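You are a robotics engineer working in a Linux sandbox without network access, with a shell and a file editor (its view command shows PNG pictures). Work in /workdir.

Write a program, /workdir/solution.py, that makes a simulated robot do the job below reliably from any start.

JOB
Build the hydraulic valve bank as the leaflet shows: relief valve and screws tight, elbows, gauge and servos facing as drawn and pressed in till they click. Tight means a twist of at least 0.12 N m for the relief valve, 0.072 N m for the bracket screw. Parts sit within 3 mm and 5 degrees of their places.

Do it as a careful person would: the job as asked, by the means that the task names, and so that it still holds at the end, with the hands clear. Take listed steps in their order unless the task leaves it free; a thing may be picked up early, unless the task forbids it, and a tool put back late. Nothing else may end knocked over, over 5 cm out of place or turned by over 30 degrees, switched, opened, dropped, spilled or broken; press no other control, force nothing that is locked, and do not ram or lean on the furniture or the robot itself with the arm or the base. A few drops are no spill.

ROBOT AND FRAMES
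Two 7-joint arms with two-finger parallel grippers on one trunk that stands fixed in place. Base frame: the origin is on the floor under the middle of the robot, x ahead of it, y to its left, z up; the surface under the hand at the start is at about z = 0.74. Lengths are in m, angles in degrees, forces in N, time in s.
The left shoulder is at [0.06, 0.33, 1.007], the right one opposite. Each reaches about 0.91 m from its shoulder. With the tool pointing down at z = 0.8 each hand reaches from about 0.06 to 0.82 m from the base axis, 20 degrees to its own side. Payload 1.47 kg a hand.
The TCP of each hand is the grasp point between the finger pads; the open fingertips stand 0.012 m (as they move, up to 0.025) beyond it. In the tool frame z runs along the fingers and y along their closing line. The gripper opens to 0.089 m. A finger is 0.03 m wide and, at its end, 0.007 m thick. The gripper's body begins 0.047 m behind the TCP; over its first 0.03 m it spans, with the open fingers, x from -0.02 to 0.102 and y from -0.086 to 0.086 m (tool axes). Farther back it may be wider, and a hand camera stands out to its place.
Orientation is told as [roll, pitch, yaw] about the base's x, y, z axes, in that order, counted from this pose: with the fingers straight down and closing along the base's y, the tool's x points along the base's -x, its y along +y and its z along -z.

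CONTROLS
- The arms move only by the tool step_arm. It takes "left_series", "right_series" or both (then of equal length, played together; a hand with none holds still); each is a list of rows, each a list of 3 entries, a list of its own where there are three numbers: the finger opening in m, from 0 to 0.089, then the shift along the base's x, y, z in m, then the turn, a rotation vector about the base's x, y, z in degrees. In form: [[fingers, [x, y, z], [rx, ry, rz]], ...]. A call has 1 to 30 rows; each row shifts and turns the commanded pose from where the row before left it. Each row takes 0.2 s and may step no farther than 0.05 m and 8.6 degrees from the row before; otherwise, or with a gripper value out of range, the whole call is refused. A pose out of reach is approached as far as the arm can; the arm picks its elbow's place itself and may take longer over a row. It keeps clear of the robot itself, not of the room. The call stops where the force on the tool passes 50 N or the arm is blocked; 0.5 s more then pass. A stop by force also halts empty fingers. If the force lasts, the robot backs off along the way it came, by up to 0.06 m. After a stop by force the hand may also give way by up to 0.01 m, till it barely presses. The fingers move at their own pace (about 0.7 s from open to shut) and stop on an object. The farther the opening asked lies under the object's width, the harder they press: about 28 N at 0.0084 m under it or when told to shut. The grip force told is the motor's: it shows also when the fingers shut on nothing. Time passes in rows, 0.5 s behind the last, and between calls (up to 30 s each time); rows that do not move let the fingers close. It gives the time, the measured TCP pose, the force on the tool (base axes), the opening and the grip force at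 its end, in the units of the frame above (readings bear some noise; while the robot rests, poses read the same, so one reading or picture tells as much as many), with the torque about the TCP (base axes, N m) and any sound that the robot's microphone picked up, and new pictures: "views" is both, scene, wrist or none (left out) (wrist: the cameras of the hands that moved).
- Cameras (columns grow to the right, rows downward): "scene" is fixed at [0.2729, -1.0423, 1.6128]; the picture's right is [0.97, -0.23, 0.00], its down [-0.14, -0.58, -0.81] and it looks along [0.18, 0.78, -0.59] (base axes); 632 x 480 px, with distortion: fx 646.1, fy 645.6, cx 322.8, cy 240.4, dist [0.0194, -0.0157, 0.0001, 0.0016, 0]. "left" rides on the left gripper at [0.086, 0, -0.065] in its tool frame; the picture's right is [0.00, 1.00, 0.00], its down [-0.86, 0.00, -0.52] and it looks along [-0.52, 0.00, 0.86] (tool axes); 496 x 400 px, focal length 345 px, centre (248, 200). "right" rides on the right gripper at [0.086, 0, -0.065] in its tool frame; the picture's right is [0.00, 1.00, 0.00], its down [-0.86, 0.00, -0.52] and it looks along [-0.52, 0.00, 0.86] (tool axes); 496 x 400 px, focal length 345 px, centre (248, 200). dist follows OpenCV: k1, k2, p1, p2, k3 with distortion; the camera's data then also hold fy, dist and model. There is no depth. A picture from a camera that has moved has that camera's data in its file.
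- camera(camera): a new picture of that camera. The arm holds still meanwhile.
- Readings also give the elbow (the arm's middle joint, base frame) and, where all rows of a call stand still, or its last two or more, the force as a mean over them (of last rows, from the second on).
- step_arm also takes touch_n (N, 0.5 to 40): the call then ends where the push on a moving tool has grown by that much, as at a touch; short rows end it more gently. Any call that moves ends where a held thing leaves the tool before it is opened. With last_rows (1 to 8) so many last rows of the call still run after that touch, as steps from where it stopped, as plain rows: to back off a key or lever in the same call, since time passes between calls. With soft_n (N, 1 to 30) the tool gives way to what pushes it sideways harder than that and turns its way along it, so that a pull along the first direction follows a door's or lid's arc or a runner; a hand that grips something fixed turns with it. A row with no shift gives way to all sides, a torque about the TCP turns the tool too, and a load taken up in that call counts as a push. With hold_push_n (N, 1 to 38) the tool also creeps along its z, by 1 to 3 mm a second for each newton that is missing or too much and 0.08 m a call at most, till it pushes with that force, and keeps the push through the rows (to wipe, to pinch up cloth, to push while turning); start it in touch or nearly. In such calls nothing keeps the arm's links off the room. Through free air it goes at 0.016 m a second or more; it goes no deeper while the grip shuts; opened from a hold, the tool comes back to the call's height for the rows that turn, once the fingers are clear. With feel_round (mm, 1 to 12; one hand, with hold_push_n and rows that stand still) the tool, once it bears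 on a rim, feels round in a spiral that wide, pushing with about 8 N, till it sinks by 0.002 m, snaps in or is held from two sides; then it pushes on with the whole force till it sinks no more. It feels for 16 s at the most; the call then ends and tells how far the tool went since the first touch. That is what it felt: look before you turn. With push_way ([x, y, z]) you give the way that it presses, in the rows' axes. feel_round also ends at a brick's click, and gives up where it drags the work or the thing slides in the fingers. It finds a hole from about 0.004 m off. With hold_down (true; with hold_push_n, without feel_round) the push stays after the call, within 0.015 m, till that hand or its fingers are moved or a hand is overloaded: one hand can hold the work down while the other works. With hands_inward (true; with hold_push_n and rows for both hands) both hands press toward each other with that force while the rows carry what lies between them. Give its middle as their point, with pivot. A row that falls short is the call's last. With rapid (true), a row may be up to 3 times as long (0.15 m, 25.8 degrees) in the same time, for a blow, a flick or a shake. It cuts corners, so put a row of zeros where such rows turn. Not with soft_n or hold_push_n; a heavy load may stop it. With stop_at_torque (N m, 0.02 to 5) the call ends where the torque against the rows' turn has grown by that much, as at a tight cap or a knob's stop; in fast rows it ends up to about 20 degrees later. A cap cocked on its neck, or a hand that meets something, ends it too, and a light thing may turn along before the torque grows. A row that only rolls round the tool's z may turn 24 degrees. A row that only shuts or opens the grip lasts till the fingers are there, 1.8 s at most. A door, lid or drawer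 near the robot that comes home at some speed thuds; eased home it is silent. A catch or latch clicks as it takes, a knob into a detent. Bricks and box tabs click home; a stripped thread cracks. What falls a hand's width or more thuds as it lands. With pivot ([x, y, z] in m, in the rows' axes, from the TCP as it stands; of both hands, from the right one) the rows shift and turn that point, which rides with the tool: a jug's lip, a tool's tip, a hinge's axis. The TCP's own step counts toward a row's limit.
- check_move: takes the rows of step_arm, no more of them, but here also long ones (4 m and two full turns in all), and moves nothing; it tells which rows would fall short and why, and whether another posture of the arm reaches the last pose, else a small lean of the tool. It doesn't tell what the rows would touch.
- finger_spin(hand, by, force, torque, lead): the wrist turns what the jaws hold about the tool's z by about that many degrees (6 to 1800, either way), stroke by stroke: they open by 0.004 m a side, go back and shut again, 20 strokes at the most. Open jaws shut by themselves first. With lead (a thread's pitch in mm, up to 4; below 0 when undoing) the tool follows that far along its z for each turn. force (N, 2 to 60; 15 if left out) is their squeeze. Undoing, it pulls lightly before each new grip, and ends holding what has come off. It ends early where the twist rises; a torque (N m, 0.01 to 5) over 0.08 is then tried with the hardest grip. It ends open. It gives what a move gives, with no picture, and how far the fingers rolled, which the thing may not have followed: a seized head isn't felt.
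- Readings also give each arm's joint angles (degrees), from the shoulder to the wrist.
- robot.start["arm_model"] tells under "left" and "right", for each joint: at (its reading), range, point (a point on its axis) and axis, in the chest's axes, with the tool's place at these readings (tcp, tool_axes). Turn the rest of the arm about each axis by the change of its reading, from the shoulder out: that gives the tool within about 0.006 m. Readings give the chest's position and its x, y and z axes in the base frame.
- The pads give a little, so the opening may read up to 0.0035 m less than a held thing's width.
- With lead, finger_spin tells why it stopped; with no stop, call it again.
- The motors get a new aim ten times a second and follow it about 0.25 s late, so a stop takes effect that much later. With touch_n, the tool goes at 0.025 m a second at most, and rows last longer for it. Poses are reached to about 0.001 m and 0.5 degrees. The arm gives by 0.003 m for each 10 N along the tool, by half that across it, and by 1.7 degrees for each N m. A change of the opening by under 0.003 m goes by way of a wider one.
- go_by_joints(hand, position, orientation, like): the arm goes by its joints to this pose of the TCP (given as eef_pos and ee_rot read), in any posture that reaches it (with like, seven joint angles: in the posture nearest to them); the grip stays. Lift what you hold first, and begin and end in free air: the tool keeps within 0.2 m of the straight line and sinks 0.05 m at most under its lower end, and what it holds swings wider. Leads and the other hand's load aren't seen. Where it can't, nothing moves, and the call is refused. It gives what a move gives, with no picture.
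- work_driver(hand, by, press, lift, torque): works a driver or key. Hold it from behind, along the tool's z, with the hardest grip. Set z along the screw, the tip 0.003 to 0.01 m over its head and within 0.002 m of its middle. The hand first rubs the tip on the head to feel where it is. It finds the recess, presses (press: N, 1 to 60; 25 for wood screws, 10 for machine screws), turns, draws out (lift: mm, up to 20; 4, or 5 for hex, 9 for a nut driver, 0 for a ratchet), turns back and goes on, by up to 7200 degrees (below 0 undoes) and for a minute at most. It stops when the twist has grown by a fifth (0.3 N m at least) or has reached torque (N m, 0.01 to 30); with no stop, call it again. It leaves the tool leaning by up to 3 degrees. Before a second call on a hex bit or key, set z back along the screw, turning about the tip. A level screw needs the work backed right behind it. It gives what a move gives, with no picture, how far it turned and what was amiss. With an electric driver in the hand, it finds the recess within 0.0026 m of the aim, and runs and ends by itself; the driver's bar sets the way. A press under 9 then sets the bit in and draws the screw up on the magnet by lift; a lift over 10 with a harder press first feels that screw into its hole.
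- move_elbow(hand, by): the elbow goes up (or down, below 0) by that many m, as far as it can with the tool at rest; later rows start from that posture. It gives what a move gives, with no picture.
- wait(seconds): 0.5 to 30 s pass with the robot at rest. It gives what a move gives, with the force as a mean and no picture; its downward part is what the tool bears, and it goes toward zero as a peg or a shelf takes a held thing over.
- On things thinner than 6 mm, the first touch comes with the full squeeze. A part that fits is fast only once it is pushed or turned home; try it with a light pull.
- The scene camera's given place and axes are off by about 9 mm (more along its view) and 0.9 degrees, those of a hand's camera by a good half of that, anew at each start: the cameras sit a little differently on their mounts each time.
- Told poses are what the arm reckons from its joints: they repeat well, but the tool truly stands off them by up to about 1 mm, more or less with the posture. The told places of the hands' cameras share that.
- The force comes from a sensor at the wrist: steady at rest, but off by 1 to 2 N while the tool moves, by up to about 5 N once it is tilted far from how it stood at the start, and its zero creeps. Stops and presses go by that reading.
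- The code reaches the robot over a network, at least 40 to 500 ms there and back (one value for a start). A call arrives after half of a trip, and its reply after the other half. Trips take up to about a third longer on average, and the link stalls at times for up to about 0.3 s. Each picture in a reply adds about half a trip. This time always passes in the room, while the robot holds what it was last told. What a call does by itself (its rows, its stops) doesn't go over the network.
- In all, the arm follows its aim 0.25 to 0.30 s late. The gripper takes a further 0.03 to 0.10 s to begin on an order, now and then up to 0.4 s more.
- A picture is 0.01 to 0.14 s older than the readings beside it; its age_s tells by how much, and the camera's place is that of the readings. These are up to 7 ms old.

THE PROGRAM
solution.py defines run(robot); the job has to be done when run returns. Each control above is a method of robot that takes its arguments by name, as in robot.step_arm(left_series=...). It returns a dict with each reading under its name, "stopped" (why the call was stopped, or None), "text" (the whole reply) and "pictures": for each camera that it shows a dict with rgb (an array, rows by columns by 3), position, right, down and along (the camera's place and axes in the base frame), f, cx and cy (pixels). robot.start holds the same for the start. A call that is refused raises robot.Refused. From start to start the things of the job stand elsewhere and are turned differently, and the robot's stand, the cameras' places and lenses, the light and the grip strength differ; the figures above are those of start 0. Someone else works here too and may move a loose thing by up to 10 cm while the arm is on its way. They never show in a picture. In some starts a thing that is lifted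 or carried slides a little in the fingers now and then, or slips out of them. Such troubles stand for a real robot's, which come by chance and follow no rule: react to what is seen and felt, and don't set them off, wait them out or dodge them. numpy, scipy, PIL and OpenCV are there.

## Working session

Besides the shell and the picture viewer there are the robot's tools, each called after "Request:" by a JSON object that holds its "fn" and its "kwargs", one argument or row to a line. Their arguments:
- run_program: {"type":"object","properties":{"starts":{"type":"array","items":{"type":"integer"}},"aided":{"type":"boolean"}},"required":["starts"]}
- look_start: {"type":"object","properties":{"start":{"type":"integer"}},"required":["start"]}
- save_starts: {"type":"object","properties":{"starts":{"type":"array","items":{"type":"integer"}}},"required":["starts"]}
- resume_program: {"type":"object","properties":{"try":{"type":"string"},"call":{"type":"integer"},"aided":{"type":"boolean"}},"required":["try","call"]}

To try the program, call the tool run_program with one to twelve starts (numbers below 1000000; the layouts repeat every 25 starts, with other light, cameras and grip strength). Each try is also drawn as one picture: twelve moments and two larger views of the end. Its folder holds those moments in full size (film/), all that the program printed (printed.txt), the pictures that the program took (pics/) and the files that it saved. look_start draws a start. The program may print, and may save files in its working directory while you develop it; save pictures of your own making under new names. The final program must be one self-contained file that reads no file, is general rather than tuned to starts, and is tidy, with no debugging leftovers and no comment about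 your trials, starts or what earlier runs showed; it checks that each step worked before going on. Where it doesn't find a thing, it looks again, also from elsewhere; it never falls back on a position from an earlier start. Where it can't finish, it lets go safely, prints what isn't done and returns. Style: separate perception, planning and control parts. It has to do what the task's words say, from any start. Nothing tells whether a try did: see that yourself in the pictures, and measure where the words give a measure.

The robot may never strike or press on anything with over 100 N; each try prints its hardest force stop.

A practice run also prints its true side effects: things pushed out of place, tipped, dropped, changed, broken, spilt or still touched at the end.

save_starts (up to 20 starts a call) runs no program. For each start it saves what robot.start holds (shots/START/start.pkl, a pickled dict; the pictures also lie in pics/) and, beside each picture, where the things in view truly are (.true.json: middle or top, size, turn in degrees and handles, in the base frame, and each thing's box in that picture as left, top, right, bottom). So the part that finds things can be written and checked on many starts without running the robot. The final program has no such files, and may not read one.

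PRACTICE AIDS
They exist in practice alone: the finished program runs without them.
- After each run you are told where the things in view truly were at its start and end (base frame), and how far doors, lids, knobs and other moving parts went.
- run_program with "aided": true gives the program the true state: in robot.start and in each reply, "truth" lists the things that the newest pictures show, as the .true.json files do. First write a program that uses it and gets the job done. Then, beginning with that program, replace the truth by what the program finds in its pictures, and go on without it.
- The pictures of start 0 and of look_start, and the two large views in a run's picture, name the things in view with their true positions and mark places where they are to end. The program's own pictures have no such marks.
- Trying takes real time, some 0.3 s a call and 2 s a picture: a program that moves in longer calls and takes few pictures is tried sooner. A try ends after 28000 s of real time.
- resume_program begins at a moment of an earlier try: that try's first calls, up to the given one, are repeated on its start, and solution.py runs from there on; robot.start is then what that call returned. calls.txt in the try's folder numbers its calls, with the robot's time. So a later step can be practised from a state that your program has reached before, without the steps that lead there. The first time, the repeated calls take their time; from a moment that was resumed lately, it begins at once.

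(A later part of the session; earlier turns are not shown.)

```bash
cd /workdir; cat src/d_search.py
```

```text
PLAN_CELL = 2 * MM
PLAN = np.moveaxis(np.mgrid[-0.1:1.1:PLAN_CELL, -0.9:0.8:PLAN_CELL], 0, -1)
FLAT = (3, 3, 0.4, 0.5, 0.5, 10)
LEANING = (4, 4, 4, 20, 20, 20)
LEAST_MERIT = 0.42
RACK_HEIGHT = 23 * MM


@dataclass(eq=False)
class Thing:
    kind: Kind
    pose: np.ndarray
    merit: float = 0.0

    @property
    def middle(self):
        return apply(self.pose, self.kind.shape.middle)


def plan_cells(points, cell=PLAN_CELL):
    """Where points are on the plan of the bench, as pixels of a map."""
    return ((points[..., :2] - PLAN[0, 0] + (PLAN_CELL - cell) / 2) / cell)[..., ::-1]


def on_plan(view, image, height):
    """An image (0 to 1) laid onto the plan at a height over the bench, and where the view reaches."""
    steps = np.array([Y * PLAN_CELL, X * PLAN_CELL, np.r_[PLAN[0, 0], TABLE + height] - view.eye])
    lens = np.array([[view.focal, 0, view.centre[0]], [0, view.focal, view.centre[1]], [0, 0, 1]])
    depth = (TABLE + height - view.eye[2]) / np.minimum(view.falls, -1e-3)
    reached = (depth > 0) & (depth < view.free)
    layers = np.dstack([image * reached, reached]).astype(np.float32)
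    return cv2.warpPerspective(layers, lens @ (steps @ view.axes).T, PLAN.shape[1::-1], flags=cv2.WARP_INVERSE_MAP | cv2.INTER_LINEAR)


def votes(views, image_of, height):
    """For each cell of the plan, the mean of what the views show there at a height, and how many reach it."""
    total = sum(on_plan(view, image_of(view), height) for view in views)
    return total[..., 0] / np.maximum(total[..., 1], 1), total[..., 1]


def blurred(plan, radius):
    return cv2.GaussianBlur(plan, (0, 0), radius / PLAN_CELL)


def bench_outline(views):
    """The corners of the bench top, as cells of the plan."""
    yellow = votes(views, lambda view: (view.shown == BENCH) & (view.colour[..., 1] - view.colour[..., 0] > -0.05), 0)[0]
    top = cv2.morphologyEx(np.uint8(blurred(yellow, 4 * MM) > 0.55), cv2.MORPH_OPEN, np.ones((9, 9)))
    _, patches, sizes, _ = cv2.connectedComponentsWithStats(top)
    return cv2.convexHull(cv2.findNonZero(np.uint8(patches == 1 + sizes[1:, cv2.CC_STAT_AREA].argmax())))[:, 0]


def filled(outline):
    return cv2.fillConvexPoly(np.zeros(PLAN.shape[:2], np.uint8), cv2.convexHull(np.int32(outline)), 1)


def furniture_heights(views, outline, unknown):
    """How high racks, the leaflet and other things stand over each cell. Small ones count as `unknown` high."""
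    def footprint(colours, height):
        taken = votes(views, lambda view: np.isin(view.shown, colours), height)[0]
        clear = votes(views, lambda view: view.shown == BENCH, height)[0]
        return cv2.morphologyEx(np.uint8(taken > 2.5 * clear + 0.05) & on_bench, cv2.MORPH_OPEN, np.ones((3, 3)))

    origin = plan_cells(np.zeros(3))
    on_bench = cv2.erode(filled(np.vstack([outline, origin + 4 * (outline - origin)])), np.ones((7, 7)))
    heights = np.float32(RACK_HEIGHT * (footprint([WOOD], 12 * MM) | footprint([WOOD], 20 * MM)))
    foreign = cv2.morphologyEx(footprint(range(BRASS, GREY), 6 * MM), cv2.MORPH_OPEN, np.ones((5, 5)))
    for contour in cv2.findContours(foreign, cv2.RETR_EXTERNAL, cv2.CHAIN_APPROX_SIMPLE)[0]:
        corners = PLAN[tuple(cv2.approxPolyDP(cv2.convexHull(contour), 2, True)[:, 0, ::-1].T)]
        sides = np.roll(corners, -1, 0) - corners
        inward = unit(sides[:, ::-1] * [1, -1])
        front = np.argmax(norm(sides) * (inward * unit(corners)).sum(1))
        if norm(sides[front]) > 0.15:
            behind = filled(plan_cells(np.vstack([corners, corners + 0.3 * inward[front]])))
            heights = np.maximum(heights, behind * np.clip((PLAN - corners[front]) @ inward[front] * 2.2 + 0.015, 0, 0.33))
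        else:
            heights = np.maximum(heights, filled(contour[:, 0]) * unknown)
    return np.float32(heights)


def resting(kind, ups, step, floor=0):
    """Poses of a thing that lies with these directions up, its mark over the origin."""
    turns = np.vstack([turn(Z, np.arange(0, 1 if kind.round and not any(up[:2]) else 360, step))
                       @ Rotation.align_vectors([Z], [unit(np.array(up, float))])[0].as_matrix() for up in ups])
    places = -turns @ np.multiply(kind.mark[:3], MM)
    places[:, 2] = TABLE + floor * MM - (turns[:, 2] @ kind.shape.corners.T).min(1)
    return pose(turns, places)


def all_round(kind):
    """Directions all round a thing, some 30 degrees apart."""
    return [turn(Z, yaw) @ turn(Y, pitch) @ Z for pitch in range(0, 181, 30)
            for yaw in np.linspace(0, 360, 1 if kind.round else 1 + int(11 * np.sin(np.radians(pitch))), endpoint=False)]


def best_views(views, point, most=4):
    """The nearest views of a point; all by one camera, where that has two."""
    seeing = sorted((view for view in views if view.sees(point + 12 * MM * np.array([X, -X, Y, -Y])).sum() > 2),
                    key=lambda view: norm(view.eye - point))
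    for view in seeing:
        same = [other for other in seeing if other.camera is view.camera]
        if len(same) > 1:
            return same[:most]
    return seeing[:most]


def weigh(kind, where, views, apart=True):
    """A thing at this pose, with how well the views bear it out (1 at best). One that lies `apart` has bench round it."""
    shape = kind.shape
    score, area = np.sum([view.match(shape, where, grain=32) for view in views], 0)[:, 0]
    offsets, sharpness = np.hstack([view.edge_offsets(shape, where, 0)[2:] for view in views])
    if not (area and len(offsets)):
        return Thing(kind, where)
    merit = 0.5 + 0.5 * score / (SUREST * (area + 0.03 * len(views) * (shape.radius / MM) ** 2))
    merit *= min(1, 0.25 + 0.5 * np.mean(sharpness * np.exp(-(offsets / 1.5) ** 2)))
    if apart:
        around = np.concatenate([view.surroundings(shape, where) for view in views] + [[BENCH]])
        own = np.isin(around, (DARK, PALE) if kind.colour == GREY else kind.colour)
        merit *= np.clip(0.5 + np.isin(around, (BENCH, WOOD, MIRROR)).mean(), 0, 1) * max(0, 1 - 2.5 * own.mean())
    return Thing(kind, where, merit)


def fit_at(kind, spot, views, floors):
    """The pose that explains the views best, of a thing whose mark is near a spot."""
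    def best(poses, rises, keep, play):
        across = np.linspace(-1, 1, 7) * np.clip(0.9 * kind.mark[3], 6, 18)
        shifts = np.array(list(itertools.product(across, across, rises))) * MM
        found = search(kind.shape, shifted(poses, spot * [1, 1, 0]), views, shifts, keep)
        return max((weigh(kind, refine(kind.shape, where, views, play), views) for where in found), key=merit_of)

    step = np.clip(0.35 / kind.shape.radius, 5, 20)
    thing = best(np.vstack([resting(kind, kind.rests, step, floor) for floor in floors]), (0,), 3, FLAT)
    if len(views) < 2 or len(kind.rests) < 2 or kind is SCREW or thing.merit < 0.15:
        return thing
    leaning = weigh(kind, refine(kind.shape, thing.pose, views, LEANING), views)
    if leaning.merit < 0.68:
        leaning = max(leaning, best(resting(kind, all_round(kind), 30), (0, 5, 10), 8, LEANING), key=merit_of)
    return leaning if leaning.merit > thing.merit + 0.03 else thing


def merit_of(thing):
    return thing.merit


def find(kind, count, views, area, floors=()):
    """Up to so many things of a kind, the surest first. `area` weighs the plan's cells; what is found is painted out."""
    radius, found, fits = kind.mark[3] * MM, [], []
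    height = apply(resting(kind, kind.rests[:1], 360, kind.floors[0])[0], np.multiply(kind.mark[:3], MM))[2] - TABLE
    share = votes(views, lambda view: view.chance(kind.colour), height)[0]
    strength = (blurred(share, 0.6 * radius) - 1.5 * blurred(share, radius + 12 * MM) * (kind is not PLATE)) * area
    peaks = (strength == cv2.dilate(strength, np.ones((7, 7)))) & (strength > 0.03)
    for spot in PLAN[peaks][np.argsort(-strength[peaks])][:count + 4]:
        spot = np.r_[spot, TABLE + height]
        near = [view for view in views if view.sees(spot)] if kind is STAND else best_views(views, spot)
        if near and all(norm(spot - other.middle) > 8 * MM for other in fits):
            fits.append(fit_at(kind, spot, near, kind.floors + floors))
            fits[-1].merit *= lookup(area, plan_cells(spot))
    for thing in sorted(fits, key=merit_of, reverse=True):
        if thing.merit > LEAST_MERIT and len(found) < count and all(norm(thing.middle - other.middle) > 9 * MM for other in found):
            found.append(thing)
            for view in views:
                view.paint_out(kind.shape, thing.pose)
    return found


def follow(thing, views, play, reach=6, axes=np.eye(3), apart=True):
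    """A thing found again near where it was, within `reach` mm along the first two of `axes`."""
    across = np.linspace(-reach, reach, 9) * MM
    shifts = np.array(list(itertools.product(across, across, [0]))) @ axes.T
    starts = [thing.pose] + search(thing.kind.shape, [thing.pose], views, shifts, 1)
    fits = [weigh(thing.kind, refine(thing.kind.shape, where, views, play, axes), views, apart) for where in starts]
    return fits[1] if fits[1].merit > fits[0].merit + 0.02 else fits[0]


def read_dial(gauge, views):
    """The gauge with its pose turned about its axis as the needle shows, or None where no view has the dial."""
    angles = np.arange(0, 360, 1.5)
    ring = turn(Z, angles) @ X
    points = apply(gauge.pose, ((ring[:, None] * np.linspace(3, 9, 9)[:, None] + 19.3 * Z) * MM).reshape(-1, 3))
    seeing = [view for view in views if angle_between(view.eye - gauge.middle, gauge.pose[:3, 2]) < 62 and view.sees(points).all()]
    if not seeing:
        return None
    view = min(seeing, key=lambda other: norm(other.eye - gauge.middle))
    grey = sample(view.rgb.mean(2), view.project(points)[0].reshape(len(angles), -1, 2))
    dark = np.sort(np.median(grey) - grey, 1)[:, :7].mean(1)
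    weight = np.clip(dark - 0.5 * dark.max(), 0, None) * (abs(wrap(angles - angles[dark.argmax()])) < 20)
    return Thing(GAUGE, gauge.pose @ pose(turn(Z, heading(weight @ ring) - NEEDLE)), gauge.merit)


class Workbench:
    """What is known of the bench: its furniture, the loose parts, and the block with what is fitted to it."""

    def __init__(self):
        self.outline = self.furniture = self.stand = self.block = None
        self.loose = []
        self.fitted = {}

    def missing(self, kind):
        wanted = sum(seat.kind is kind and seat not in self.fitted for seat in SEATS)
        return wanted - sum(thing.kind is kind for thing in self.loose)

    def fit(self, seat, place):
        """Notes a part in its seat, at a pose in the block's frame; None takes it out."""
        self.fitted[seat] = place
        self.fitted = {seat: place for seat, place in self.fitted.items() if place is not None}
        parts = [solid.moved(place) for seat, place in self.fitted.items() for solid in seat.kind.shape.solids]
        self.block = Thing(replace(BLOCK, shape=Shape(BLOCK.shape.solids + parts)), self.block.pose)

    def area(self):
        """How likely each cell is to hold a part."""
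        area = np.float32(cv2.dilate(filled(self.outline), np.ones((7, 7))))
        if self.block:
            area *= np.clip(1.9 - 2 * norm(PLAN - self.block.middle[:2]), 0.5, 1)
        return area

    def cleared(self, views, spared=None):
        """Copies of the views in which the known things hide what is behind them and count for nothing."""
        views = [view.behind(self.stand.kind.shape, self.stand.pose) if self.stand else view for view in views]
        views = [view.copy() for view in views]
        for thing, view in itertools.product([self.block] + self.loose, views):
            if thing and thing is not spared:
                view.paint_out(thing.kind.shape, thing.pose)
        return views

    def survey(self, views):
        """Takes in the whole bench anew."""
        kind = self.block.kind if self.block else BLOCK
        self.outline, self.loose, self.block, self.stand = bench_outline(views), [], None, None
        self.block, = find(kind, 1, self.cleared(views), self.area()) or [None]
        self.stand, = find(STAND, 1, self.cleared(views), self.area()) or [None]
        views = self.cleared(views)
        for kind in PARTS:
            self.loose += find(kind, self.missing(kind), views, self.area()) if self.missing(kind) else []
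        self.furniture = furniture_heights(views, self.outline, 0.06 if self.stand else 0.23)
        for plate in (thing for thing in self.loose if thing.kind is PLATE):
            hollow = filled(plan_cells(apply(plate.pose, box((-38, 38), (-42, 42), (0, 1), WOOD).corners))) > 0
            self.furniture[hollow & (self.furniture <= RACK_HEIGHT + MM)] = 0

    def search(self, kind, views):
        """Looks for the missing parts of a kind, also on top of the racks and of the block."""
        self.loose += find(kind, self.missing(kind), self.cleared(views), self.area(), (BLOCK_TOP,))

    def heights(self, spared=None):
        """The height of all that stands on the bench, on a plan with cells of 1 mm."""
        heights = cv2.resize(self.furniture, None, fx=2, fy=2, interpolation=cv2.INTER_NEAREST) + TABLE
        things = [thing for thing in [self.block, self.stand] + self.loose if thing and thing is not spared]
        solids = [apply(thing.pose, solid.corners) for thing in things for solid in thing.kind.shape.solids]
        tops = np.zeros_like(heights)
        for corners in sorted(solids, key=lambda points: points[:, 2].max()):
            cv2.fillConvexPoly(tops, cv2.convexHull(np.int32(plan_cells(corners, MM) * 16)), corners[:, 2].max(), shift=4)
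        return np.maximum(heights, tops)
```

```bash
cd /workdir; cat src/e_planning.py
```

```text
# ======================================================================================
# Planning
# ======================================================================================

class Mishap(Exception):
    """A step did not work, and has to be tried anew."""


@dataclass(eq=False)
class Fitting:
    """How a kind of part is held and fitted. Lengths are in mm, heights count from its seat."""
    grips: tuple        # each: the middle between the pads, the closing axis, the width
    depth: float        # it begins to enter at this height,
    let_go: tuple       # and may be let go between these two
    last_grip: tuple = ()  # for pressing or tightening: axis, width, height of the fingertips
    faces: bool = False    # it has to face one way
    twist: float = 0.0     # N m to tighten with
    lead: float = 0.0

    @property
    def clicks(self):
        return bool(self.last_grip) and not self.twist


ELBOW_FITTING = Fitting((((0, -4.55, 11.7), Y, 20.9), ((0, -4.55, 14), Y, 20.9), ((0, 0, 12), X, 11.8)), 10, (0, 5.5),
                        (X, 11.8, 5), faces=True)
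FITTINGS = {
    RELIEF: Fitting((((0, 0, 14.5), Y, 22.4),), 8, (3.3, 4.8), (Y, 22.4, 8.5), twist=0.14, lead=1.0),
    SPOOL: Fitting((((0, 0, 6), Y, 14.6),), 16, (0, 10)),
    COUPLING: Fitting((((0, 0, 9), Y, 14.8), ((0, 0, 12), Y, 14.8)), 5.7, (0, 2)),
    GAUGE: Fitting((((0, 0, 13), Y, 27.6),), 9, (0, 5), (Y, 27.6, 7), faces=True),
    RED_ELBOW: ELBOW_FITTING,
    BLUE_ELBOW: ELBOW_FITTING,
    PLATE: Fitting((((0, 0, 2), Y, 47.2),), 4.5, (0, 0), faces=True),
    SCREW: Fitting((((0, 0, 2), Y, 9),), 12, (5, 8), (Y, 9, 0.9), twist=0.085, lead=0.8),
    SERVO: Fitting((((0, 0, 12.5), Y, 29.4), ((0, 0, 16), Y, 29.4), ((0, 0, 14), X, 14.7)), 8.2, (0, 3),
                   (Y, 29.4, 2.6), faces=True)}
PLAY = 7 * MM
STEEPEST = 67
# Where a part may sit on the pads: across the finger, and how far behind its tip.
PAD_PLACES = ((0, 7), (0, 5), (0, 3.5), (8, 6), (-8, 6), (11, 4.5), (-11, 4.5), (-12.5, 4), (-13, 3))


@dataclass(eq=False)
class Hold:
    """A way to hold a part: the tool's pose in the part's frame, and the width between the pads."""
    tool: np.ndarray
    width: float
    cost: float = 0.0


def hold_at(middle, axis, width, slant, across, behind):
    """The hold that comes at a part `slant` degrees off its top."""
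    forward = turn(axis, slant) @ -Z
    rotation = np.transpose([np.cross(axis, forward), axis, forward])
    place = np.multiply(middle, MM) - rotation @ [across * MM, 0, finger_reach(width * MM) - behind * MM]
    return Hold(pose(rotation, place), width * MM, 8 / min(FINGER_HALF_WIDTH - abs(across), behind) + abs(across) / 15)


@functools.cache
def holds_for(kind):
    """All the holds in which nothing but the pads meets a part."""
    holds, skin = [], kind.shape.skin(max(1.5 * MM, kind.shape.radius / 16))
    slants = [0] + [s * a for a in (10, 20, 25, 30, 40, 50, 65, 90, 115, 130, 150) for s in (-1, 1)] + [180]
    for middle, axis, width in FITTINGS[kind].grips:
        hand = Shape(finger_solids(width * MM + 2 * MM) + HAND_BODY.solids[:1])
        for side, slant, place in itertools.product((1,) if kind.round else (1, -1), slants, PAD_PLACES):
            hold = hold_at(middle, side * axis, width, slant, *place)
            points = apply(inverse(hold.tool), skin)
            if hand.depth_inside(points[abs(points[:, 1]) > hold.width / 2 + 0.5 * MM]).max(initial=-1) < -0.5 * MM:
                holds.append(hold)
    return holds


@functools.cache
def hand_points(width):
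    """Points on the fingers as they open from a width, and points on the rest of the hand."""
    solids = finger_solids(width + PLAY)
    fingers = np.vstack([Shape(solids[0:2] + solids[4:6]).skin(4 * MM), Shape(finger_solids(width)[::4]).skin(4 * MM)])
    return fingers, np.vstack([Shape(solids[2:4] + solids[6:8]).skin(10 * MM), HAND_BODY.skin(12 * MM)])


def turned_about(kind, where):
    """The poses in which a part takes up the same room."""
    if not kind.round:
        return where[None]
    level = heading(where[2, :3]) if abs(where[2, 2]) < 0.98 else 0
    return where @ pose(turn(Z, level + np.arange(0, 360, 15)))


class Chain:
    """Kinematics of one arm. Joint angles are in degrees, one posture to a row."""

    STIFFNESS = np.array([0, 0, 1.0, 0, 0.15, 0, 0])

    def __init__(self, start, side):
        model = start["arm_model"][side]
        chest = pose(np.transpose(start["chest axes"]), start["chest position"])
        self.at = np.array(model["at"])
        self.low, self.high = np.transpose(model["range"]) + np.array([[8, 8, 8, 36, 8, 8, 8], [-8] * 7])
        self.points = apply(chest, model["point"])
        self.axes = np.array(model["axis"]) @ chest[:3, :3].T
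        self.tool = chest @ pose(np.transpose(model["tool_axes"]), model["tcp"])
        self.shoulder = self.points[1]

    def forward(self, joints):
        """The tool's poses, and a point on each joint and its axis."""
        link = np.tile(np.eye(4), (len(joints), 1, 1))
        points, axes = [], []
        for i, (point, axis) in enumerate(zip(self.points, self.axes)):
            points.append(apply(link, point))
            axes.append(link[:, :3, :3] @ axis)
            rotation = turn(axis, joints[:, i] - self.at[i])
            link = link @ pose(rotation, point - rotation @ point)
        return link @ self.tool, np.stack(points, 1), np.stack(axes, 1)

    def forearm(self, joints):
        """Middles of balls that cover the arm from the elbow to the wrist."""
        _, points, axes = self.forward(joints)
        along = points[:, 3, None] + np.linspace(0, 1, 8)[:, None] * (points[:, 5] - points[:, 3])[:, None]
        return np.concatenate([along, points[:, 5, None] + [[-0.035], [0.035]] * axes[:, 5, None]], 1)

    def strain(self, joints):
        """How far postures are from an easy one: elbow up, wrist straight, no joint near its end."""
        room = np.minimum(joints - self.low, self.high - joints)
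        return (self.STIFFNESS * np.radians(joints) ** 2).sum(-1) + 1.5 * (np.clip(1 - room / 25, 0, 1) ** 2).sum(-1)

    def follow(self, goals, joints, rounds=16, spin=False):
        """Postures near `joints` that reach the goals, and which of them do. With `spin` the last joint may wrap round."""
        joints = np.array(joints, float)
        for i in range(rounds + 1):
            tool, points, axes = self.forward(joints)
            twist = rotvec(goals[..., :3, :3] @ np.swapaxes(tool[:, :3, :3], 1, 2))
            error = np.hstack([goals[..., :3, 3] - tool[:, :3, 3], 0.2 * twist])
            if i == rounds:
                return joints, (norm(error) < MM) & (abs(joints[:, 6]) <= self.high[6])
            motion = np.concatenate([np.cross(axes, tool[:, None, :3, 3] - points), 0.2 * axes], 2)
            jacobian = np.swapaxes(motion, 1, 2)
            inverse_jacobian = motion @ np.linalg.inv(jacobian @ motion + 1e-4 * np.eye(6))
            crowding = np.clip(1 - (joints - self.low) / 25, 0, 1) - np.clip(1 - (self.high - joints) / 25, 0, 1)
            ease = (crowding - self.STIFFNESS * np.radians(joints)) * 0.3 * (spin and i < rounds - 5)
            step = ease + (inverse_jacobian @ (error[..., None] - jacobian @ ease[..., None]))[..., 0]
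            joints += np.degrees(step * np.minimum(1, 0.6 / np.maximum(abs(step[:, :6]).max(1, keepdims=True), 1e-9)))
            joints[:, :6] = np.clip(joints[:, :6], self.low[:6], self.high[:6])
            joints[:, 6] = wrap(joints[:, 6]) if spin else joints[:, 6]

    def postures(self, goals):
        """Several postures for each goal, and their strain; it is endless for those that fall short."""
        wrists = ((0, 60), (0, -30), (80, 60), (-80, 60), (150, 40), (-150, 40))
        seeds = np.tile([[0.0, 20, 0, 90, roll, bend, 0] for roll, bend in wrists], (len(goals), 1))
        goals = goals.repeat(len(wrists), 0)
        seeds[:, 0] = heading(apply(goals, -0.25 * Z) - self.shoulder)
        tool, _, axes = self.forward(seeds)
        off = np.swapaxes(tool[:, :3, :3], 1, 2) @ goals[:, :3, :3]
        roll = np.arctan2(off[:, 1, 0] - off[:, 0, 1], off[:, 0, 0] + off[:, 1, 1])
        seeds[:, 6] = np.degrees(roll) * np.sign((axes[:, 6] * tool[:, :3, 2]).sum(1))
        joints, reached = self.follow(goals, seeds, 20, spin=True)
        return joints.reshape(-1, len(wrists), 7), np.where(reached, self.strain(joints), np.inf).reshape(-1, len(wrists))


class Obstacles:
    """The heights over the bench, widened by several margins."""

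    MARGINS = (1, 3, 6, 9, 14)
    TIGHTNESS = np.array([np.inf, 2.5, 0.7, 0])
    LINK_RADIUS = 48

    def __init__(self, heights):
        cv2.circle(heights, np.int32(plan_cells(np.zeros(3), MM)).tolist(), 140, 1.2, -1)
        self.for_links = cv2.dilate(heights, np.ones((2 * self.LINK_RADIUS - 9,) * 2))
        layers = []
        for step in np.diff((0,) + self.MARGINS):
            layers.append(cv2.dilate(layers[-1] if layers else heights, cv2.getStructuringElement(cv2.MORPH_ELLIPSE, (2 * step + 1,) * 2)))
        self.for_fingers, self.for_body = np.dstack(layers[:3]), np.dstack(layers[2:])

    @staticmethod
    def room(layers, points, above):
        """How many of the margins each set of points keeps."""
        return (points[..., 2:] - above > lookup(layers, plan_cells(points, MM))).all(-2).sum(-1)

    def tightness(self, tools, width, above=0.0):
        """What it costs to have the hand at these poses; it is endless where the hand doesn't fit."""
        fingers, body = map(np.float32, hand_points(width))
        rooms = np.zeros(len(tools), int)
        tips = box((-15.7, 15.7), (-width / 2 / MM - 9, width / 2 / MM + 9), (0, finger_reach(width) / MM), DARK).corners
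        hopeful = np.flatnonzero(apply(tools, tips)[..., 2].min(1) > TABLE)
        for batch in np.array_split(hopeful, 1 + len(hopeful) // 200):
            rooms[batch] = self.room(self.for_fingers, apply(np.float32(tools[batch]), fingers), 0.8 * MM + above)
            batch = batch[rooms[batch] > 0]
            rooms[batch] = np.minimum(rooms[batch], self.room(self.for_body, apply(np.float32(tools[batch]), body), 4 * MM + above))
        return self.TIGHTNESS[rooms]

    def clear_of(self, balls):
        return (balls[..., 2] - self.LINK_RADIUS * MM > lookup(self.for_links, plan_cells(balls, MM))).all(-1)

    def in_sight(self, eyes, point):
        """Which eyes have a point in plain view."""
        line = point + np.linspace(0.25, 1, 30)[:, None] * (eyes - point)[:, None]
        return self.room(self.for_fingers, line, 0) > 0


@dataclass(eq=False)
class Stance:
    """A pose of the tool, and a posture of one arm that reaches it."""
    side: str
    tool: np.ndarray
    joints: np.ndarray


def camera_at(eye, bearing, pitch):
    """The tool's pose with its camera at `eye`, looking `pitch` degrees off straight down toward a bearing."""
    rotation = turn(Z, bearing + 180) @ turn(Y, CAMERA_PITCH + pitch) @ TOOL_DOWN
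    return pose(rotation, eye - rotation @ CAMERA_PLACE)


class Planner:
    """Chooses hands, holds and ways for the bench as it stands, without the thing that is being moved."""

    def __init__(self, bench, chains, moved=None):
        self.bench, self.chains = bench, chains
        self.obstacles = Obstacles(bench.heights(moved))

    def reach(self, side, tools):
        """The strain of reaching each pose with the forearm clear, and the posture for it."""
        chain = self.chains[side]
        alike = np.round(np.c_[tools[:, :3, [0, 2]].reshape(-1, 6) * 20, tools[:, :3, 3] * 60])
        _, first, group = np.unique(alike, axis=0, return_index=True, return_inverse=True)
        joints, strain = chain.postures(tools[first])
        strain[~self.obstacles.clear_of(chain.forearm(joints.reshape(-1, 7))).reshape(strain.shape)] = np.inf
        return strain.min(1)[group], joints[np.arange(len(first)), strain.argmin(1)][group]

    def stance(self, side, tool):
        strain, joints = self.reach(side, tool[None])
        if np.isinf(strain[0]):
            raise Mishap("a pose is out of reach")
        return Stance(side, tool, joints[0])

    def costs(self, places, holds, sides, rises=(0,), wanted=True):
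        """For each hand, what it costs to hold a part in each of some places in each way; and how high it can be let go."""
        tools = places[:, None] @ np.array([hold.tool for hold in holds])
        widths = np.array([hold.width for hold in holds])
        slant = angle_between(tools[..., :3, 2], -Z)
        open_ = (slant < STEEPEST) & (abs(tools[..., 2, 1]) < 0.72) & wanted
        costs, heights = np.full(slant.shape, np.inf), np.zeros(slant.shape)
        for width, rise in itertools.product(np.unique(widths), rises):
            chosen = open_ & (widths == width) & np.isinf(costs)
            heights[chosen] = rise
            costs[chosen] = self.obstacles.tightness(shifted(tools[chosen], rise * Z), width) + (rise - rises[0]) / (3 * MM)
        costs += 2 * (slant / 60) ** 2 + 6 * tools[..., 2, 1] ** 2
        by_side, fits = {side: costs.copy() for side in sides}, np.isfinite(costs)
        for side in sides if fits.any() else ():
            by_side[side][fits] += self.reach(side, tools[fits])[0]
        return by_side, heights

    def seat_poses(self, seat):
        """The poses that a part may have in its seat."""
        where = pose(upright(self.bench.block.pose[:3, :3]), apply(self.bench.block.pose, np.multiply(seat.place, MM)))
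        return where[None] if FITTINGS[seat.kind].faces else turned_about(seat.kind, where)

    def seat_costs(self, seat, holds, sides):
        """As `costs`, for the seat; a round part that has to face one way is taken as held from each side in turn."""
        low, high = FITTINGS[seat.kind].let_go
        places = turned_about(seat.kind, self.seat_poses(seat)[0]) if len(holds) > 1 else self.seat_poses(seat)
        return self.costs(places, holds, sides, np.linspace(low, high, 1 + int((high - low) / 1.3)) * MM)

    def free_spots(self, near):
        """Places on the bench with room to put a part down, the handiest first."""
        taken = self.obstacles.for_fingers[::2, ::2, 0] > TABLE + MM
        room = cv2.distanceTransform(np.uint8(~taken) & filled(self.bench.outline), cv2.DIST_L2, 5) * PLAN_CELL
        worth = np.where(room > 0.03, np.minimum(room, 0.06) * 8 - norm(PLAN - near[:2]) - 1.5 * np.clip(PLAN[..., 0] - 0.6, 0, 1), -9)
        for _ in range(10):
            if worth.max() > -9:
                spot = PLAN[np.unravel_index(worth.argmax(), worth.shape)]
                worth[norm(PLAN - spot) < 0.09] = -9
                yield np.r_[spot, 0]

    def halfway(self, thing, seat, holds, taking):
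        """Where to put a part down so that it can be fitted from there: the cost, hand, hold and pose.

        `taking` tells for each hand what it costs to have the part in each of `holds`.
        """
        kind, later = thing.kind, holds_for(thing.kind)
        fitting = {side: costs.min(0) for side, costs in self.seat_costs(seat, later, self.chains)[0].items()}
        rests = [(1, 0, 0) if up[0] and kind.round else up for up in kind.rests[:3]] if kind is not PLATE else kind.rests
        best, good = (np.inf,), 0
        for spot in self.free_spots((thing.middle + self.bench.block.middle) / 2):
            places = shifted(resting(kind, rests, 30, kind.floors[-1]), spot)
            turns = np.array([turned_about(kind, where) for where in places])
            shape = turns.shape[:2] + (-1,)
            puts = self.costs(turns.reshape(-1, 4, 4), holds, taking, wanted=np.isfinite(np.min(list(taking.values()), 0)))[0]
            takes = self.costs(turns.reshape(-1, 4, 4), later, self.chains, wanted=np.isfinite(np.min(list(fitting.values()), 0)))[0]
            onward = np.min([(takes[side] + fitting[side]).reshape(shape).min((1, 2)) for side in takes], 0)
            for side in taking:
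                costs = (puts[side] + taking[side]).reshape(shape) + np.minimum(onward, 40)[:, None, None]
                place, variant, hold = np.unravel_index(costs.argmin(), costs.shape)
                best = min(best, (costs.min(), side, hold, turns[place, variant]), key=lambda choice: choice[0])
            good += best[0] < 40
            if good == 3:
                break
        return best

    def grasp(self, thing, seat, handy=None):
        """How to pick a part up: the stance and the hold. The hand that is `handy` is preferred."""
        holds, places = holds_for(thing.kind), turned_about(thing.kind, thing.pose)
        if FITTINGS[thing.kind].faces and thing.kind.round:
            places = thing.pose @ pose(turn(Z, np.arange(0, 360, 15)))
        taking = self.costs(places, holds, self.chains)[0]
        fitting = self.seat_costs(seat, holds, self.chains)[0]
        totals = {}
        for side in taking:
            taking[side] += [hold.cost + 0.5 * (side != handy) for hold in holds]
            totals[side] = taking[side] + (fitting[side] if FITTINGS[thing.kind].faces else fitting[side].min(0))
        side = min(totals, key=lambda name: totals[name].min())
        variant, hold = np.unravel_index(totals[side].argmin(), totals[side].shape)
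        cost = totals[side].min()
        if cost > 13:
            staged = self.halfway(thing, seat, holds, {name: costs.min(0) for name, costs in taking.items()})
            if staged[0] < cost + 3:
                cost, side, hold, _ = staged
                variant = taking[side][:, hold].argmin()
        if np.isinf(cost):
            raise Mishap(f"there is no way to take hold of the {thing.kind.name}")
        tool = places[variant] @ holds[hold].tool
        self.note = (cost, totals[side][variant, hold], taking[side][variant, hold]) #DBG
        return self.stance(side, tool), replace(holds[hold], tool=inverse(thing.pose) @ tool), np.isfinite(totals[side][variant, hold])

    def seating(self, side, seat, hold):
        """The pose in its seat for a held part and the height at which to let it go, or None."""
        costs, rises = self.seat_costs(seat, [hold], [side])
        best = costs[side].argmin()
        return (self.seat_poses(seat)[best], rises[best, 0]) if np.isfinite(costs[side].min()) else None

    def laying(self, side, thing, seat, hold):
        """The pose on the bench for a held part."""
        best = self.halfway(thing, seat, [hold], {side: np.zeros(1)})
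        if np.isinf(best[0]):
            raise Mishap(f"there is no room to put the {thing.kind.name} down")
        return best[3]

    def last_grip(self, thing, handy):
        """The stance in which to press a part in or tighten it from straight above."""
        fitting = FITTINGS[thing.kind]
        axis, width, tips = fitting.last_grip
        holds = [hold_at((0, 0, tips + 1), side * axis, width, 0, 0, 1) for side in (1, -1)]
        tools = (turned_about(thing.kind, thing.pose)[:, None] @ np.array([hold.tool for hold in holds])).reshape(-1, 4, 4)
        costs = self.obstacles.tightness(tools, width * MM, -0.5 * MM)
        if fitting.twist:
            swept = [self.obstacles.tightness(tools @ pose(turn(Z, a)), width * MM, -0.5 * MM) for a in range(-135, 136, 15)]
            costs += np.minimum(swept, 8).mean(0)
        totals = {side: costs + self.reach(side, tools)[0] + 0.5 * (side != handy) for side in self.chains}
        side = min(totals, key=lambda name: totals[name].min())
        if np.isinf(totals[side].min()):
            raise Mishap(f"the {thing.kind.name} can't be reached from above")
        return self.stance(side, tools[totals[side].argmin()])

    def viewpoint(self, point, distance, now, earlier=()):
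        """A stance from which to see a point, from another side than the earlier views. `now` has each free arm's posture."""
        bearings, pitches = np.meshgrid(np.arange(0, 360, 30), (-CAMERA_PITCH, -15, 0, 25))
        ways = turn(Z, bearings.ravel()) @ turn(Y, -pitches.ravel()) @ -Z
        eyes = np.vstack([point - ways * distance, point - ways * (distance + 0.07)])
        tools = camera_at(eyes, np.tile(bearings.ravel(), 2), np.tile(pitches.ravel(), 2))
        costs = self.obstacles.tightness(tools, 60 * MM, 10 * MM) + 20 * (norm(eyes - point) - distance)
        costs += 8 * ~self.obstacles.in_sight(eyes, point) + angle_between(eyes - point, Z) / 60
        for view in earlier:
            costs += np.clip(40 - angle_between(eyes - point, view.eye - point), 0, 40) / 6
        choices = []
        for order, (side, posture) in enumerate(now.items()):
            strain, joints = self.reach(side, tools)
            totals = costs + strain + abs(joints - posture).max(1) / 120 + 3 * order
            choices.append((totals.min(), Stance(side, tools[totals.argmin()], joints[totals.argmin()])))
        cost, stance = min(choices, key=lambda choice: choice[0])
        if np.isinf(cost):
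            raise Mishap("a place can't be looked at")
        return stance

    def routes(self, start, goal, width, load):
        """Ways from one stance to another, the lowest first: a pose to rise to, and postures to pass.

        `load` has points on the held part, in the tool's frame.
        """
        chain = self.chains[start.side]
        ends, postures = np.array([start.tool, goal.tool]), np.array([start.joints, goal.joints])
        inward = unit((chain.shoulder - ends[:, :3, 3]) * [1, 1, 0])

        def is_clear(joints, margin):
            tools = chain.forward(joints)[0]
            return (self.obstacles.tightness(tools, width, margin).max() < 3 - margin / (3 * MM)
                    and self.obstacles.clear_of(chain.forearm(joints)).all()
                    and self.obstacles.room(self.obstacles.for_body, apply(tools, load), margin).min() > 0)

        for level, drawn_in in itertools.product(TABLE + np.array([0, 0.09, 0.12, 0.16, 0.21, 0.27, 0.33, 0.4]), (0, 0.4)):
            rises = np.clip(level - ends[:, 2, 3], 0, None)[:, None]
            vias = shifted(ends, rises * (Z + drawn_in * inward))
            joints, reached = chain.follow(vias, postures)
            reached |= rises[:, 0] == 0
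            steps = 3 + int(abs(joints[1] - joints[0]) @ [0.7, 0.7, 0.5, 0.5, 0.25, 0.25, 0.12])
            path = np.linspace(*joints, steps)
            slants = np.linspace(postures, joints, 8)[1:].reshape(-1, 7)
            if reached.all() and is_clear(path, 8 * MM) and (not drawn_in or is_clear(slants, 0)):
                yield vias[0], self.legs(chain, path)

    def legs(self, chain, path):
        """Postures on a path between which the tool keeps near the straight line."""
        places = chain.forward(path)[0][:, :3, 3]
        bulge = norm(places - np.linspace(places[0], places[-1], len(path))).max()
        if len(path) < 5 or (bulge < 0.08 and places[:, 2].min() > places[[0, -1], 2].min() - 0.02):
            return [path[-1]]
        return self.legs(chain, path[:len(path) // 2 + 1]) + self.legs(chain, path[len(path) // 2:])
```

```bash
cd /workdir; cat dev/lab.py; cat dev/plantest.py; cat dev/findtest.py; cat dev/ft.sh; cat solution.py
```

```text
import pickle,glob,time,sys,json,os
sys.path.insert(0,'/workdir/dev')
from util import montage
from tr import things as true_things
for f in sorted(glob.glob('/workdir/src/[a-z]_*.py')): exec(compile(open(f).read(),f,'exec'))
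np.set_printoptions(precision=2,suppress=True,linewidth=170)
STARTS=[0,4,8,11,12,13,14,15,16,17,19,20,23,24]
def rawlog(s):
    L=pickle.load(open(glob.glob(f'/workdir/runs/02[12]_start{s}/log.pkl')[0],'rb'))
    for l in L: l['pic']['rgb']=cv2.imdecode(l['pic']['rgb'],1)
    return L
def load7():
    L=pickle.load(open('/workdir/runs/007_start7/log.pkl','rb')); cams={h:Camera() for h in ('left','right')}
    V=[View(cams[l['hand']],l['pic'],pose(l['R'],l['p']),l['gap']) for l in L]
    cams['left'].calibrate(V[:4]); cams['right'].calibrate(V[33:37])
    return cams,V
def draw(view,items,zoom=1,crop=None,img=None):
    im=(view.rgb if img is None else img).astype(np.uint8)
    o=np.zeros(2)
    if crop is not None:
        c,r=crop; u=view.project(np.asarray(c))[0]; o=np.round(u-r); im=cv2.warpAffine(im,np.float32([[1,0,-o[0]],[0,1,-o[1]]]),(2*r,2*r))
    im=cv2.resize(im,None,fx=zoom,fy=zoom,interpolation=cv2.INTER_CUBIC)
    for sh,w in items:
        p=view.edge_offsets(sh,w,0)[0]
        for u in (view.project(p)[0]-o+0.5)*zoom-0.5: cv2.circle(im,tuple(np.round(u*8).astype(int).tolist()),6,(0,255,255),-1,cv2.LINE_AA,3)
    return im
PAL=np.array([(200,180,130),(120,60,20),(255,220,0),(255,120,0),(255,0,0),(0,60,255),(170,0,220),(0,170,0),(20,20,20),(0,220,220),(128,128,128)],np.uint8)
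def classes(v):
    im=PAL[v.shown]; im[v.free<FAR]//=3; return im

def survey(s):
    """calibrated cameras and (undeveloped) survey views, plus truth"""
    L=rawlog(s); cams={h:Camera() for h in ('left','right')}; V={h:[] for h in cams}; T=[]
    for h in cams:
        ls=[l for l in L if l['hand']==h]
        vs=[View(cams[h],l['pic'],l['tcp'],l['gap']) for l in ls]
        cams[h].calibrate(vs[:3])
        V[h]=[v for v,l in zip(vs,ls) if l['tag']=='survey']
        cams[h].learn_bench(V[h])
    for l in L:
        for t in l['truth'] or []:
            if not any(o['name']==t['name'] and np.allclose(o['centre'],t['centre'],atol=0.003) for o in T): T.append(t)
    return cams,V,T
exec(open('dev/lab.py').read())
KINDS={k.name:k for k in PARTS+(BLOCK,STAND)}
def bench_of(s):
    D=pickle.load(open(f'tmp/found{s}.pkl','rb')); W=Workbench(); W.outline=D['outline']; W.furniture=D['furniture']
    for n,p in D['things']:
        t=Thing(KINDS[n],p,0.8)
        if t.kind is BLOCK: W.block=t
        elif t.kind is STAND: W.stand=t
        else: W.loose.append(t)
    st=pickle.load(open(f'shots/{s%25}/start.pkl','rb'))
    return W,{h:Chain(st,h) for h in ('left','right')}
if __name__=='__main__':
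  for s in [int(a) for a in sys.argv[1:]]:
    W,C=bench_of(s); out=[]; side=None; T0=time.time()
    for seat in SEATS:
        c=[t for t in W.loose if t.kind is seat.kind]
        if not c: out.append(seat.name+' MISSING'); continue
        t=min(c,key=lambda t:norm(t.middle-W.block.middle)); t0=time.time(); txt=seat.name[:3]+seat.name[-1]
        try:
            for n in range(4):
                P=Planner(W,C,t); st,hold,direct=P.grasp(t,seat,side); side=st.side
                txt+=f" {side[0]}{angle_between(st.tool[:3,2],-Z):.0f}c{P.note[0]:.0f}"
                r=P.seating(side,seat,hold) if direct else None
                if r: txt+=f"^{r[1]*1000:.0f}" if r[1]>FITTINGS[seat.kind].let_go[0]*MM+1e-4 else ''; break
                t.pose=P.laying(side,t,seat,hold); txt+=f">({t.middle[0]:.2f},{t.middle[1]:.2f})"
            if FITTINGS[seat.kind].last_grip:
                txt+=' F'+P.last_grip(Thing(seat.kind,P.seat_poses(seat)[0]),side).side[0]
        except Mishap as e: txt+=' !!'+str(e)
        W.loose.remove(t); W.fit(seat,pose(position=np.multiply(seat.place,MM)))
        out.append(txt+(f" [{time.time()-t0:.0f}s]" if time.time()-t0>6 else ''))
    print(s,f"{time.time()-T0:.0f}s",' | '.join(out),flush=True)
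exec(open('dev/lab.py').read())
NAMES={BLOCK:'valve block',PLATE:'servo plate',SERVO:'valve servo',RED_ELBOW:'red elbow',BLUE_ELBOW:'blue elbow',GAUGE:'pressure gauge',RELIEF:'relief valve',SPOOL:'valve spool',COUPLING:'shaft coupling',SCREW:'bracket screw',STAND:'x'}
_fit=fit_at; FITS=[]
def fit_at(*a):
    FITS.append(_fit(*a)); return FITS[-1]
IMS=[]
for s in [int(a) for a in sys.argv[1:]] or STARTS:
    cams,V,T=survey(s); vs=[v.develop() for h in V for v in V[h]]; t0=time.time(); out=[]; FITS.clear()
    W=Workbench(); W.survey(vs); ALL=[t for t in [W.block,W.stand]+W.loose if t]
    for k in (BLOCK,STAND)+PARTS:
        found=[t for t in ALL if t.kind is k]
        tr=[t for t in T if t['name']==NAMES[k]]; txt=[]
        for f in found:
            e=min([(norm(f.middle[:2]-t['centre'][:2])*1000,angle_between(f.pose[:3,2],Z)-t['tilt']) for t in tr] or [(0,0)])
            txt.append(f"{f.merit:.2f}"+(f"(e{e[0]:.0f},t{e[1]:.0f})" if (e[0]>4.5 or abs(e[1])>8) and k is not SCREW else ''))
            if k is GAUGE:
                d=read_dial(f,vs); txt.append(f"n{wrap(heading(d.pose[:3,0])-tr[0]['yaw']):.0f}" if d else 'nodial')
        wrong=[r.merit for r in FITS if r.kind is k and all(norm(r.middle-f.middle)>max(0.012,k.shape.radius*.8) for f in found)]
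        out.append(k.name.split()[-1][:3]+':'+','.join(txt)+('!MISSING' if W.missing(k)>0 or not found else '')+(f"/{max(wrong):.2f}" if wrong and max(wrong)>0.3 else ''))
    print(s,f"{time.time()-t0:.0f}s",' '.join(out))
    pickle.dump(dict(outline=W.outline,furniture=W.furniture,things=[(f.kind.name,f.pose) for f in ALL]),open(f'tmp/found{s}.pkl','wb'))
    h=(W.heights()-TABLE)*1000; im=cv2.applyColorMap(np.uint8(np.clip(np.sqrt(np.maximum(h,0))*15,0,255)),cv2.COLORMAP_TURBO)[...,::-1].copy()
    cv2.polylines(im,[W.outline*2],True,(255,255,255),2); im=im[350:1150,200:1450][::-1,::-1]; IMS.append(cv2.resize(im,None,fx=.32,fy=.32,interpolation=cv2.INTER_AREA))
montage(IMS,4,f'tmp/f{sys.argv[1] if sys.argv[1:] else 0}.png')
export OMP_NUM_THREADS=1 OPENBLAS_NUM_THREADS=1; python dev/findtest.py 0 4 8 11 12 13 14 > tmp/o1 & python dev/findtest.py 15 16 17 19 20 23 24 > tmp/o2; wait; cat tmp/o1 tmp/o2 | sed 's/(e[0-4],t-\?[0-8])//g; s/0\././g'; python -c "
import cv2,numpy as np
cv2.imwrite('tmp/a.png',np.vstack([cv2.imread('tmp/f0.png'),cv2.imread('tmp/f15.png')]))"
"""Builds the hydraulic valve bank as its leaflet shows.

The file has five parts: geometry, models of the things, perception, planning and control.
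Poses are 4 x 4 matrices in the base frame, in metres; shapes are written in millimetres.
"""
import itertools
from dataclasses import dataclass, field

import cv2
import numpy as np
from scipy.optimize import least_squares
from scipy.spatial.transform import Rotation

# ======================================================================================
# Geometry
# ======================================================================================

MM = 0.001
TABLE = 0.74
X, Y, Z = np.eye(3)
TOOL_DOWN = np.diag([-1.0, 1.0, -1.0])


def turn(axis, degrees):
    """Rotation matrices about an axis; `degrees` may be an array."""
    k = np.cross(np.eye(3), axis)
    a = np.radians(degrees)[..., None, None]
    return np.eye(3) + np.sin(a) * k + (1 - np.cos(a)) * (k @ k)


def pose(rotation=np.eye(3), position=(0, 0, 0)):
    """Poses from rotations and positions, broadcast against each other."""
    rotation, position = np.asarray(rotation), np.asarray(position)
    out = np.zeros(np.broadcast_shapes(rotation.shape[:-2], position.shape[:-1]) + (4, 4))
    out[..., :3, :3], out[..., :3, 3], out[..., 3, 3] = rotation, position, 1
    return out


def shifted(poses, by):
    return pose(position=by) @ poses


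def inverse(poses):
    back = np.swapaxes(poses[..., :3, :3], -1, -2)
    return pose(back, -(back @ poses[..., :3, 3:])[..., 0])


def apply(poses, points):
    """Points (n x 3, or one) carried by one pose or by several."""
    moved = np.asarray(points) @ np.swapaxes(poses[..., :3, :3], -1, -2)
    return moved + (poses[..., None, :3, 3] if np.ndim(points) > 1 else poses[..., :3, 3])


def norm(vectors):
    return np.linalg.norm(vectors, axis=-1)


def unit(vectors):
    return vectors / np.maximum(norm(vectors), 1e-12)[..., None]


def rotvec(rotation):
    return Rotation.from_matrix(rotation).as_rotvec()


def angle_between(a, b):
    return np.degrees(np.arccos(np.clip((unit(a) * unit(b)).sum(-1), -1, 1)))


def heading(vector):
    return np.degrees(np.arctan2(vector[..., 1], vector[..., 0]))


def wrap(degrees):
    return (degrees + 180) % 360 - 180


def upright(rotation):
    """The nearest rotation whose z axis points straight up."""
    return Rotation.align_vectors([Z], [rotation[:, 2]])[0].as_matrix() @ rotation

class Chain:
    """Kinematics of one arm. Joint angles are in degrees, one posture to a row."""

    STIFFNESS = np.array([0, 0, 1.0, 0, 0.25, 0, 0])
    MARGIN = 8.0

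    def __init__(self, start, side):
        model = start["arm_model"][side]
        chest = pose(np.transpose(start["chest axes"]), start["chest position"])
        self.at = np.array(model["at"])
        self.low, self.high = np.transpose(model["range"])
        self.points = apply(chest, model["point"])
        self.axes = np.array(model["axis"]) @ chest[:3, :3].T
        self.tool = chest @ pose(np.transpose(model["tool_axes"]), model["tcp"])
        self.shoulder = self.points[1]

    def forward(self, joints):
        """The tool's poses, and a point on each joint and its axis."""
        link = np.tile(np.eye(4), (len(joints), 1, 1))
        points, axes = [], []
        for i, (point, axis) in enumerate(zip(self.points, self.axes)):
            points.append(apply(link, point))
            axes.append(link[:, :3, :3] @ axis)
            rotation = turn(axis, joints[:, i] - self.at[i])
            link = link @ pose(rotation, point - rotation @ point)
        return link @ self.tool, np.stack(points, 1), np.stack(axes, 1)

    def strain(self, joints):
        """How far postures are from an easy one: elbow up, wrist straight, no joint near its end."""
        room = np.minimum(joints - self.low, self.high - joints)
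        return (self.STIFFNESS * np.radians(joints) ** 2).sum(-1) + (np.clip(1 - room / 35, 0, 1) ** 2).sum(-1)

    def follow(self, goals, joints, rounds=30):
        """Postures near `joints` that reach the goals, and which of them do."""
        joints = np.array(joints, float)
        for i in range(rounds + 1):
            tool, points, axes = self.forward(joints)
            twist = rotvec(goals[..., :3, :3] @ np.swapaxes(tool[:, :3, :3], 1, 2))
            error = np.hstack([goals[..., :3, 3] - tool[:, :3, 3], 0.2 * twist])
            if i == rounds:
                return joints, norm(error) < 0.001
            motion = np.concatenate([np.cross(axes, tool[:, None, :3, 3] - points), 0.2 * axes], 2)
            jacobian = np.swapaxes(motion, 1, 2)
            inverse_jacobian = motion @ np.linalg.inv(jacobian @ motion + 1e-4 * np.eye(6))
            crowding = np.clip(1 - (joints - self.low) / 35, 0, 1) - np.clip(1 - (self.high - joints) / 35, 0, 1)
            ease = (crowding - self.STIFFNESS * np.radians(joints)) * 0.3 * (i < rounds - 6)
            step = ease + (inverse_jacobian @ (error[..., None] - jacobian @ ease[..., None]))[..., 0]
            step *= np.minimum(1, 0.5 / np.maximum(abs(step).max(1, keepdims=True), 1e-9))
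            joints = np.clip(joints + np.degrees(step), self.low + self.MARGIN, self.high - self.MARGIN)

    def postures(self, goal):
        """Postures that reach a pose, the easiest first."""
        bearing = heading(apply(goal, -0.25 * Z) - self.shoulder)
        seeds = [[bearing, 20, 0, 90, wrist, 60, roll] for wrist in (-50, 0, 50) for roll in (-120, 0, 120)]
        joints, reached = self.follow(goal, seeds)
        joints = joints[reached & (abs(joints[:, 2]) < 80) & (abs(joints[:, 4]) < 135)]
        return joints[np.argsort(self.strain(joints))]
import pickle
np.set_printoptions(precision=1,suppress=True,linewidth=150)
def run(robot):
    log=[]; last=[0]; out=open('log.txt','w')
    def tcp(r,s): return pose(Rotation.from_euler('xyz',r[s+'_ee_rot'],degrees=True).as_matrix()@TOOL_DOWN,r[s+'_eef_pos'])
    def pic(s,tag):
        r=robot.camera(camera=s); c=dict(r['pictures'][s]); c['rgb']=cv2.imencode('.png',c['rgb'])[1]
        w=last[0]; log.append(dict(tag=tag,hand=s,tcp=tcp(w,s),gap=w[s+'_finger_gap'],pic=c,truth=r.get('truth')))
    def go(s,T):
        q=C[s].postures(T)
        if not len(q): print('no ik',s,T[:3,3]*1000,file=out); return False
        try: r=robot.go_by_joints(hand=s,position=T[:3,3].tolist(),orientation=Rotation.from_matrix(T[:3,:3]@TOOL_DOWN).as_euler('xyz',degrees=True).tolist(),like=q[0].tolist())
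        except robot.Refused as e: print('refused',s,T[:3,3]*1000,e,file=out); return False
        last[0]=r; print(s,r['time_s'],T[:3,3]*1000,(tcp(r,s)-T)[:3,3]*1000,q[0],np.array(r[s+'_joint angles'])-q[0],r['stopped'],file=out); return True
    def nadir(s,x,y,h=1.12):
        R=turn(Z,heading(np.array([x,y,0])-C[s].shoulder)+180)@turn(Y,31.13)@TOOL_DOWN
        return pose(R,np.array([x,y,h])-R@[0.086,0,-0.065])
    C={s:Chain(robot.start,s) for s in ('left','right')}
    park={s:nadir(s,0.40,0.62*g,1.15) for s,g in (('left',1),('right',-1))}
    for s in C: go(s,park[s])
    F=[]
    for s,g in (('left',1),('right',-1)):
        for k,(x,y) in enumerate([(0.48,0.35),(0.48,0.08),(0.70,0.08),(0.70,0.35),(0.70,0.62),(0.2,0.66)]):
            if go(s,nadir(s,x,y*g)): pic(s,'survey')
            if k==0:
                for gap in (0.05,0.02,0.0,0.089):
                    r=robot.step_arm(**{s+'_series':[[gap,[0,0,0],[0,0,0]]]})
                    last[0]=r
                    if gap==0: F.append(robot.wait(seconds=0.5)[s+'_gripper_force'])
                    elif gap<0.08: pic(s,'fing')
        go(s,park[s]); pic(s,'survey')
    print('grip',F)
    out.close(); pickle.dump(log,open('log.pkl','wb'))
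```

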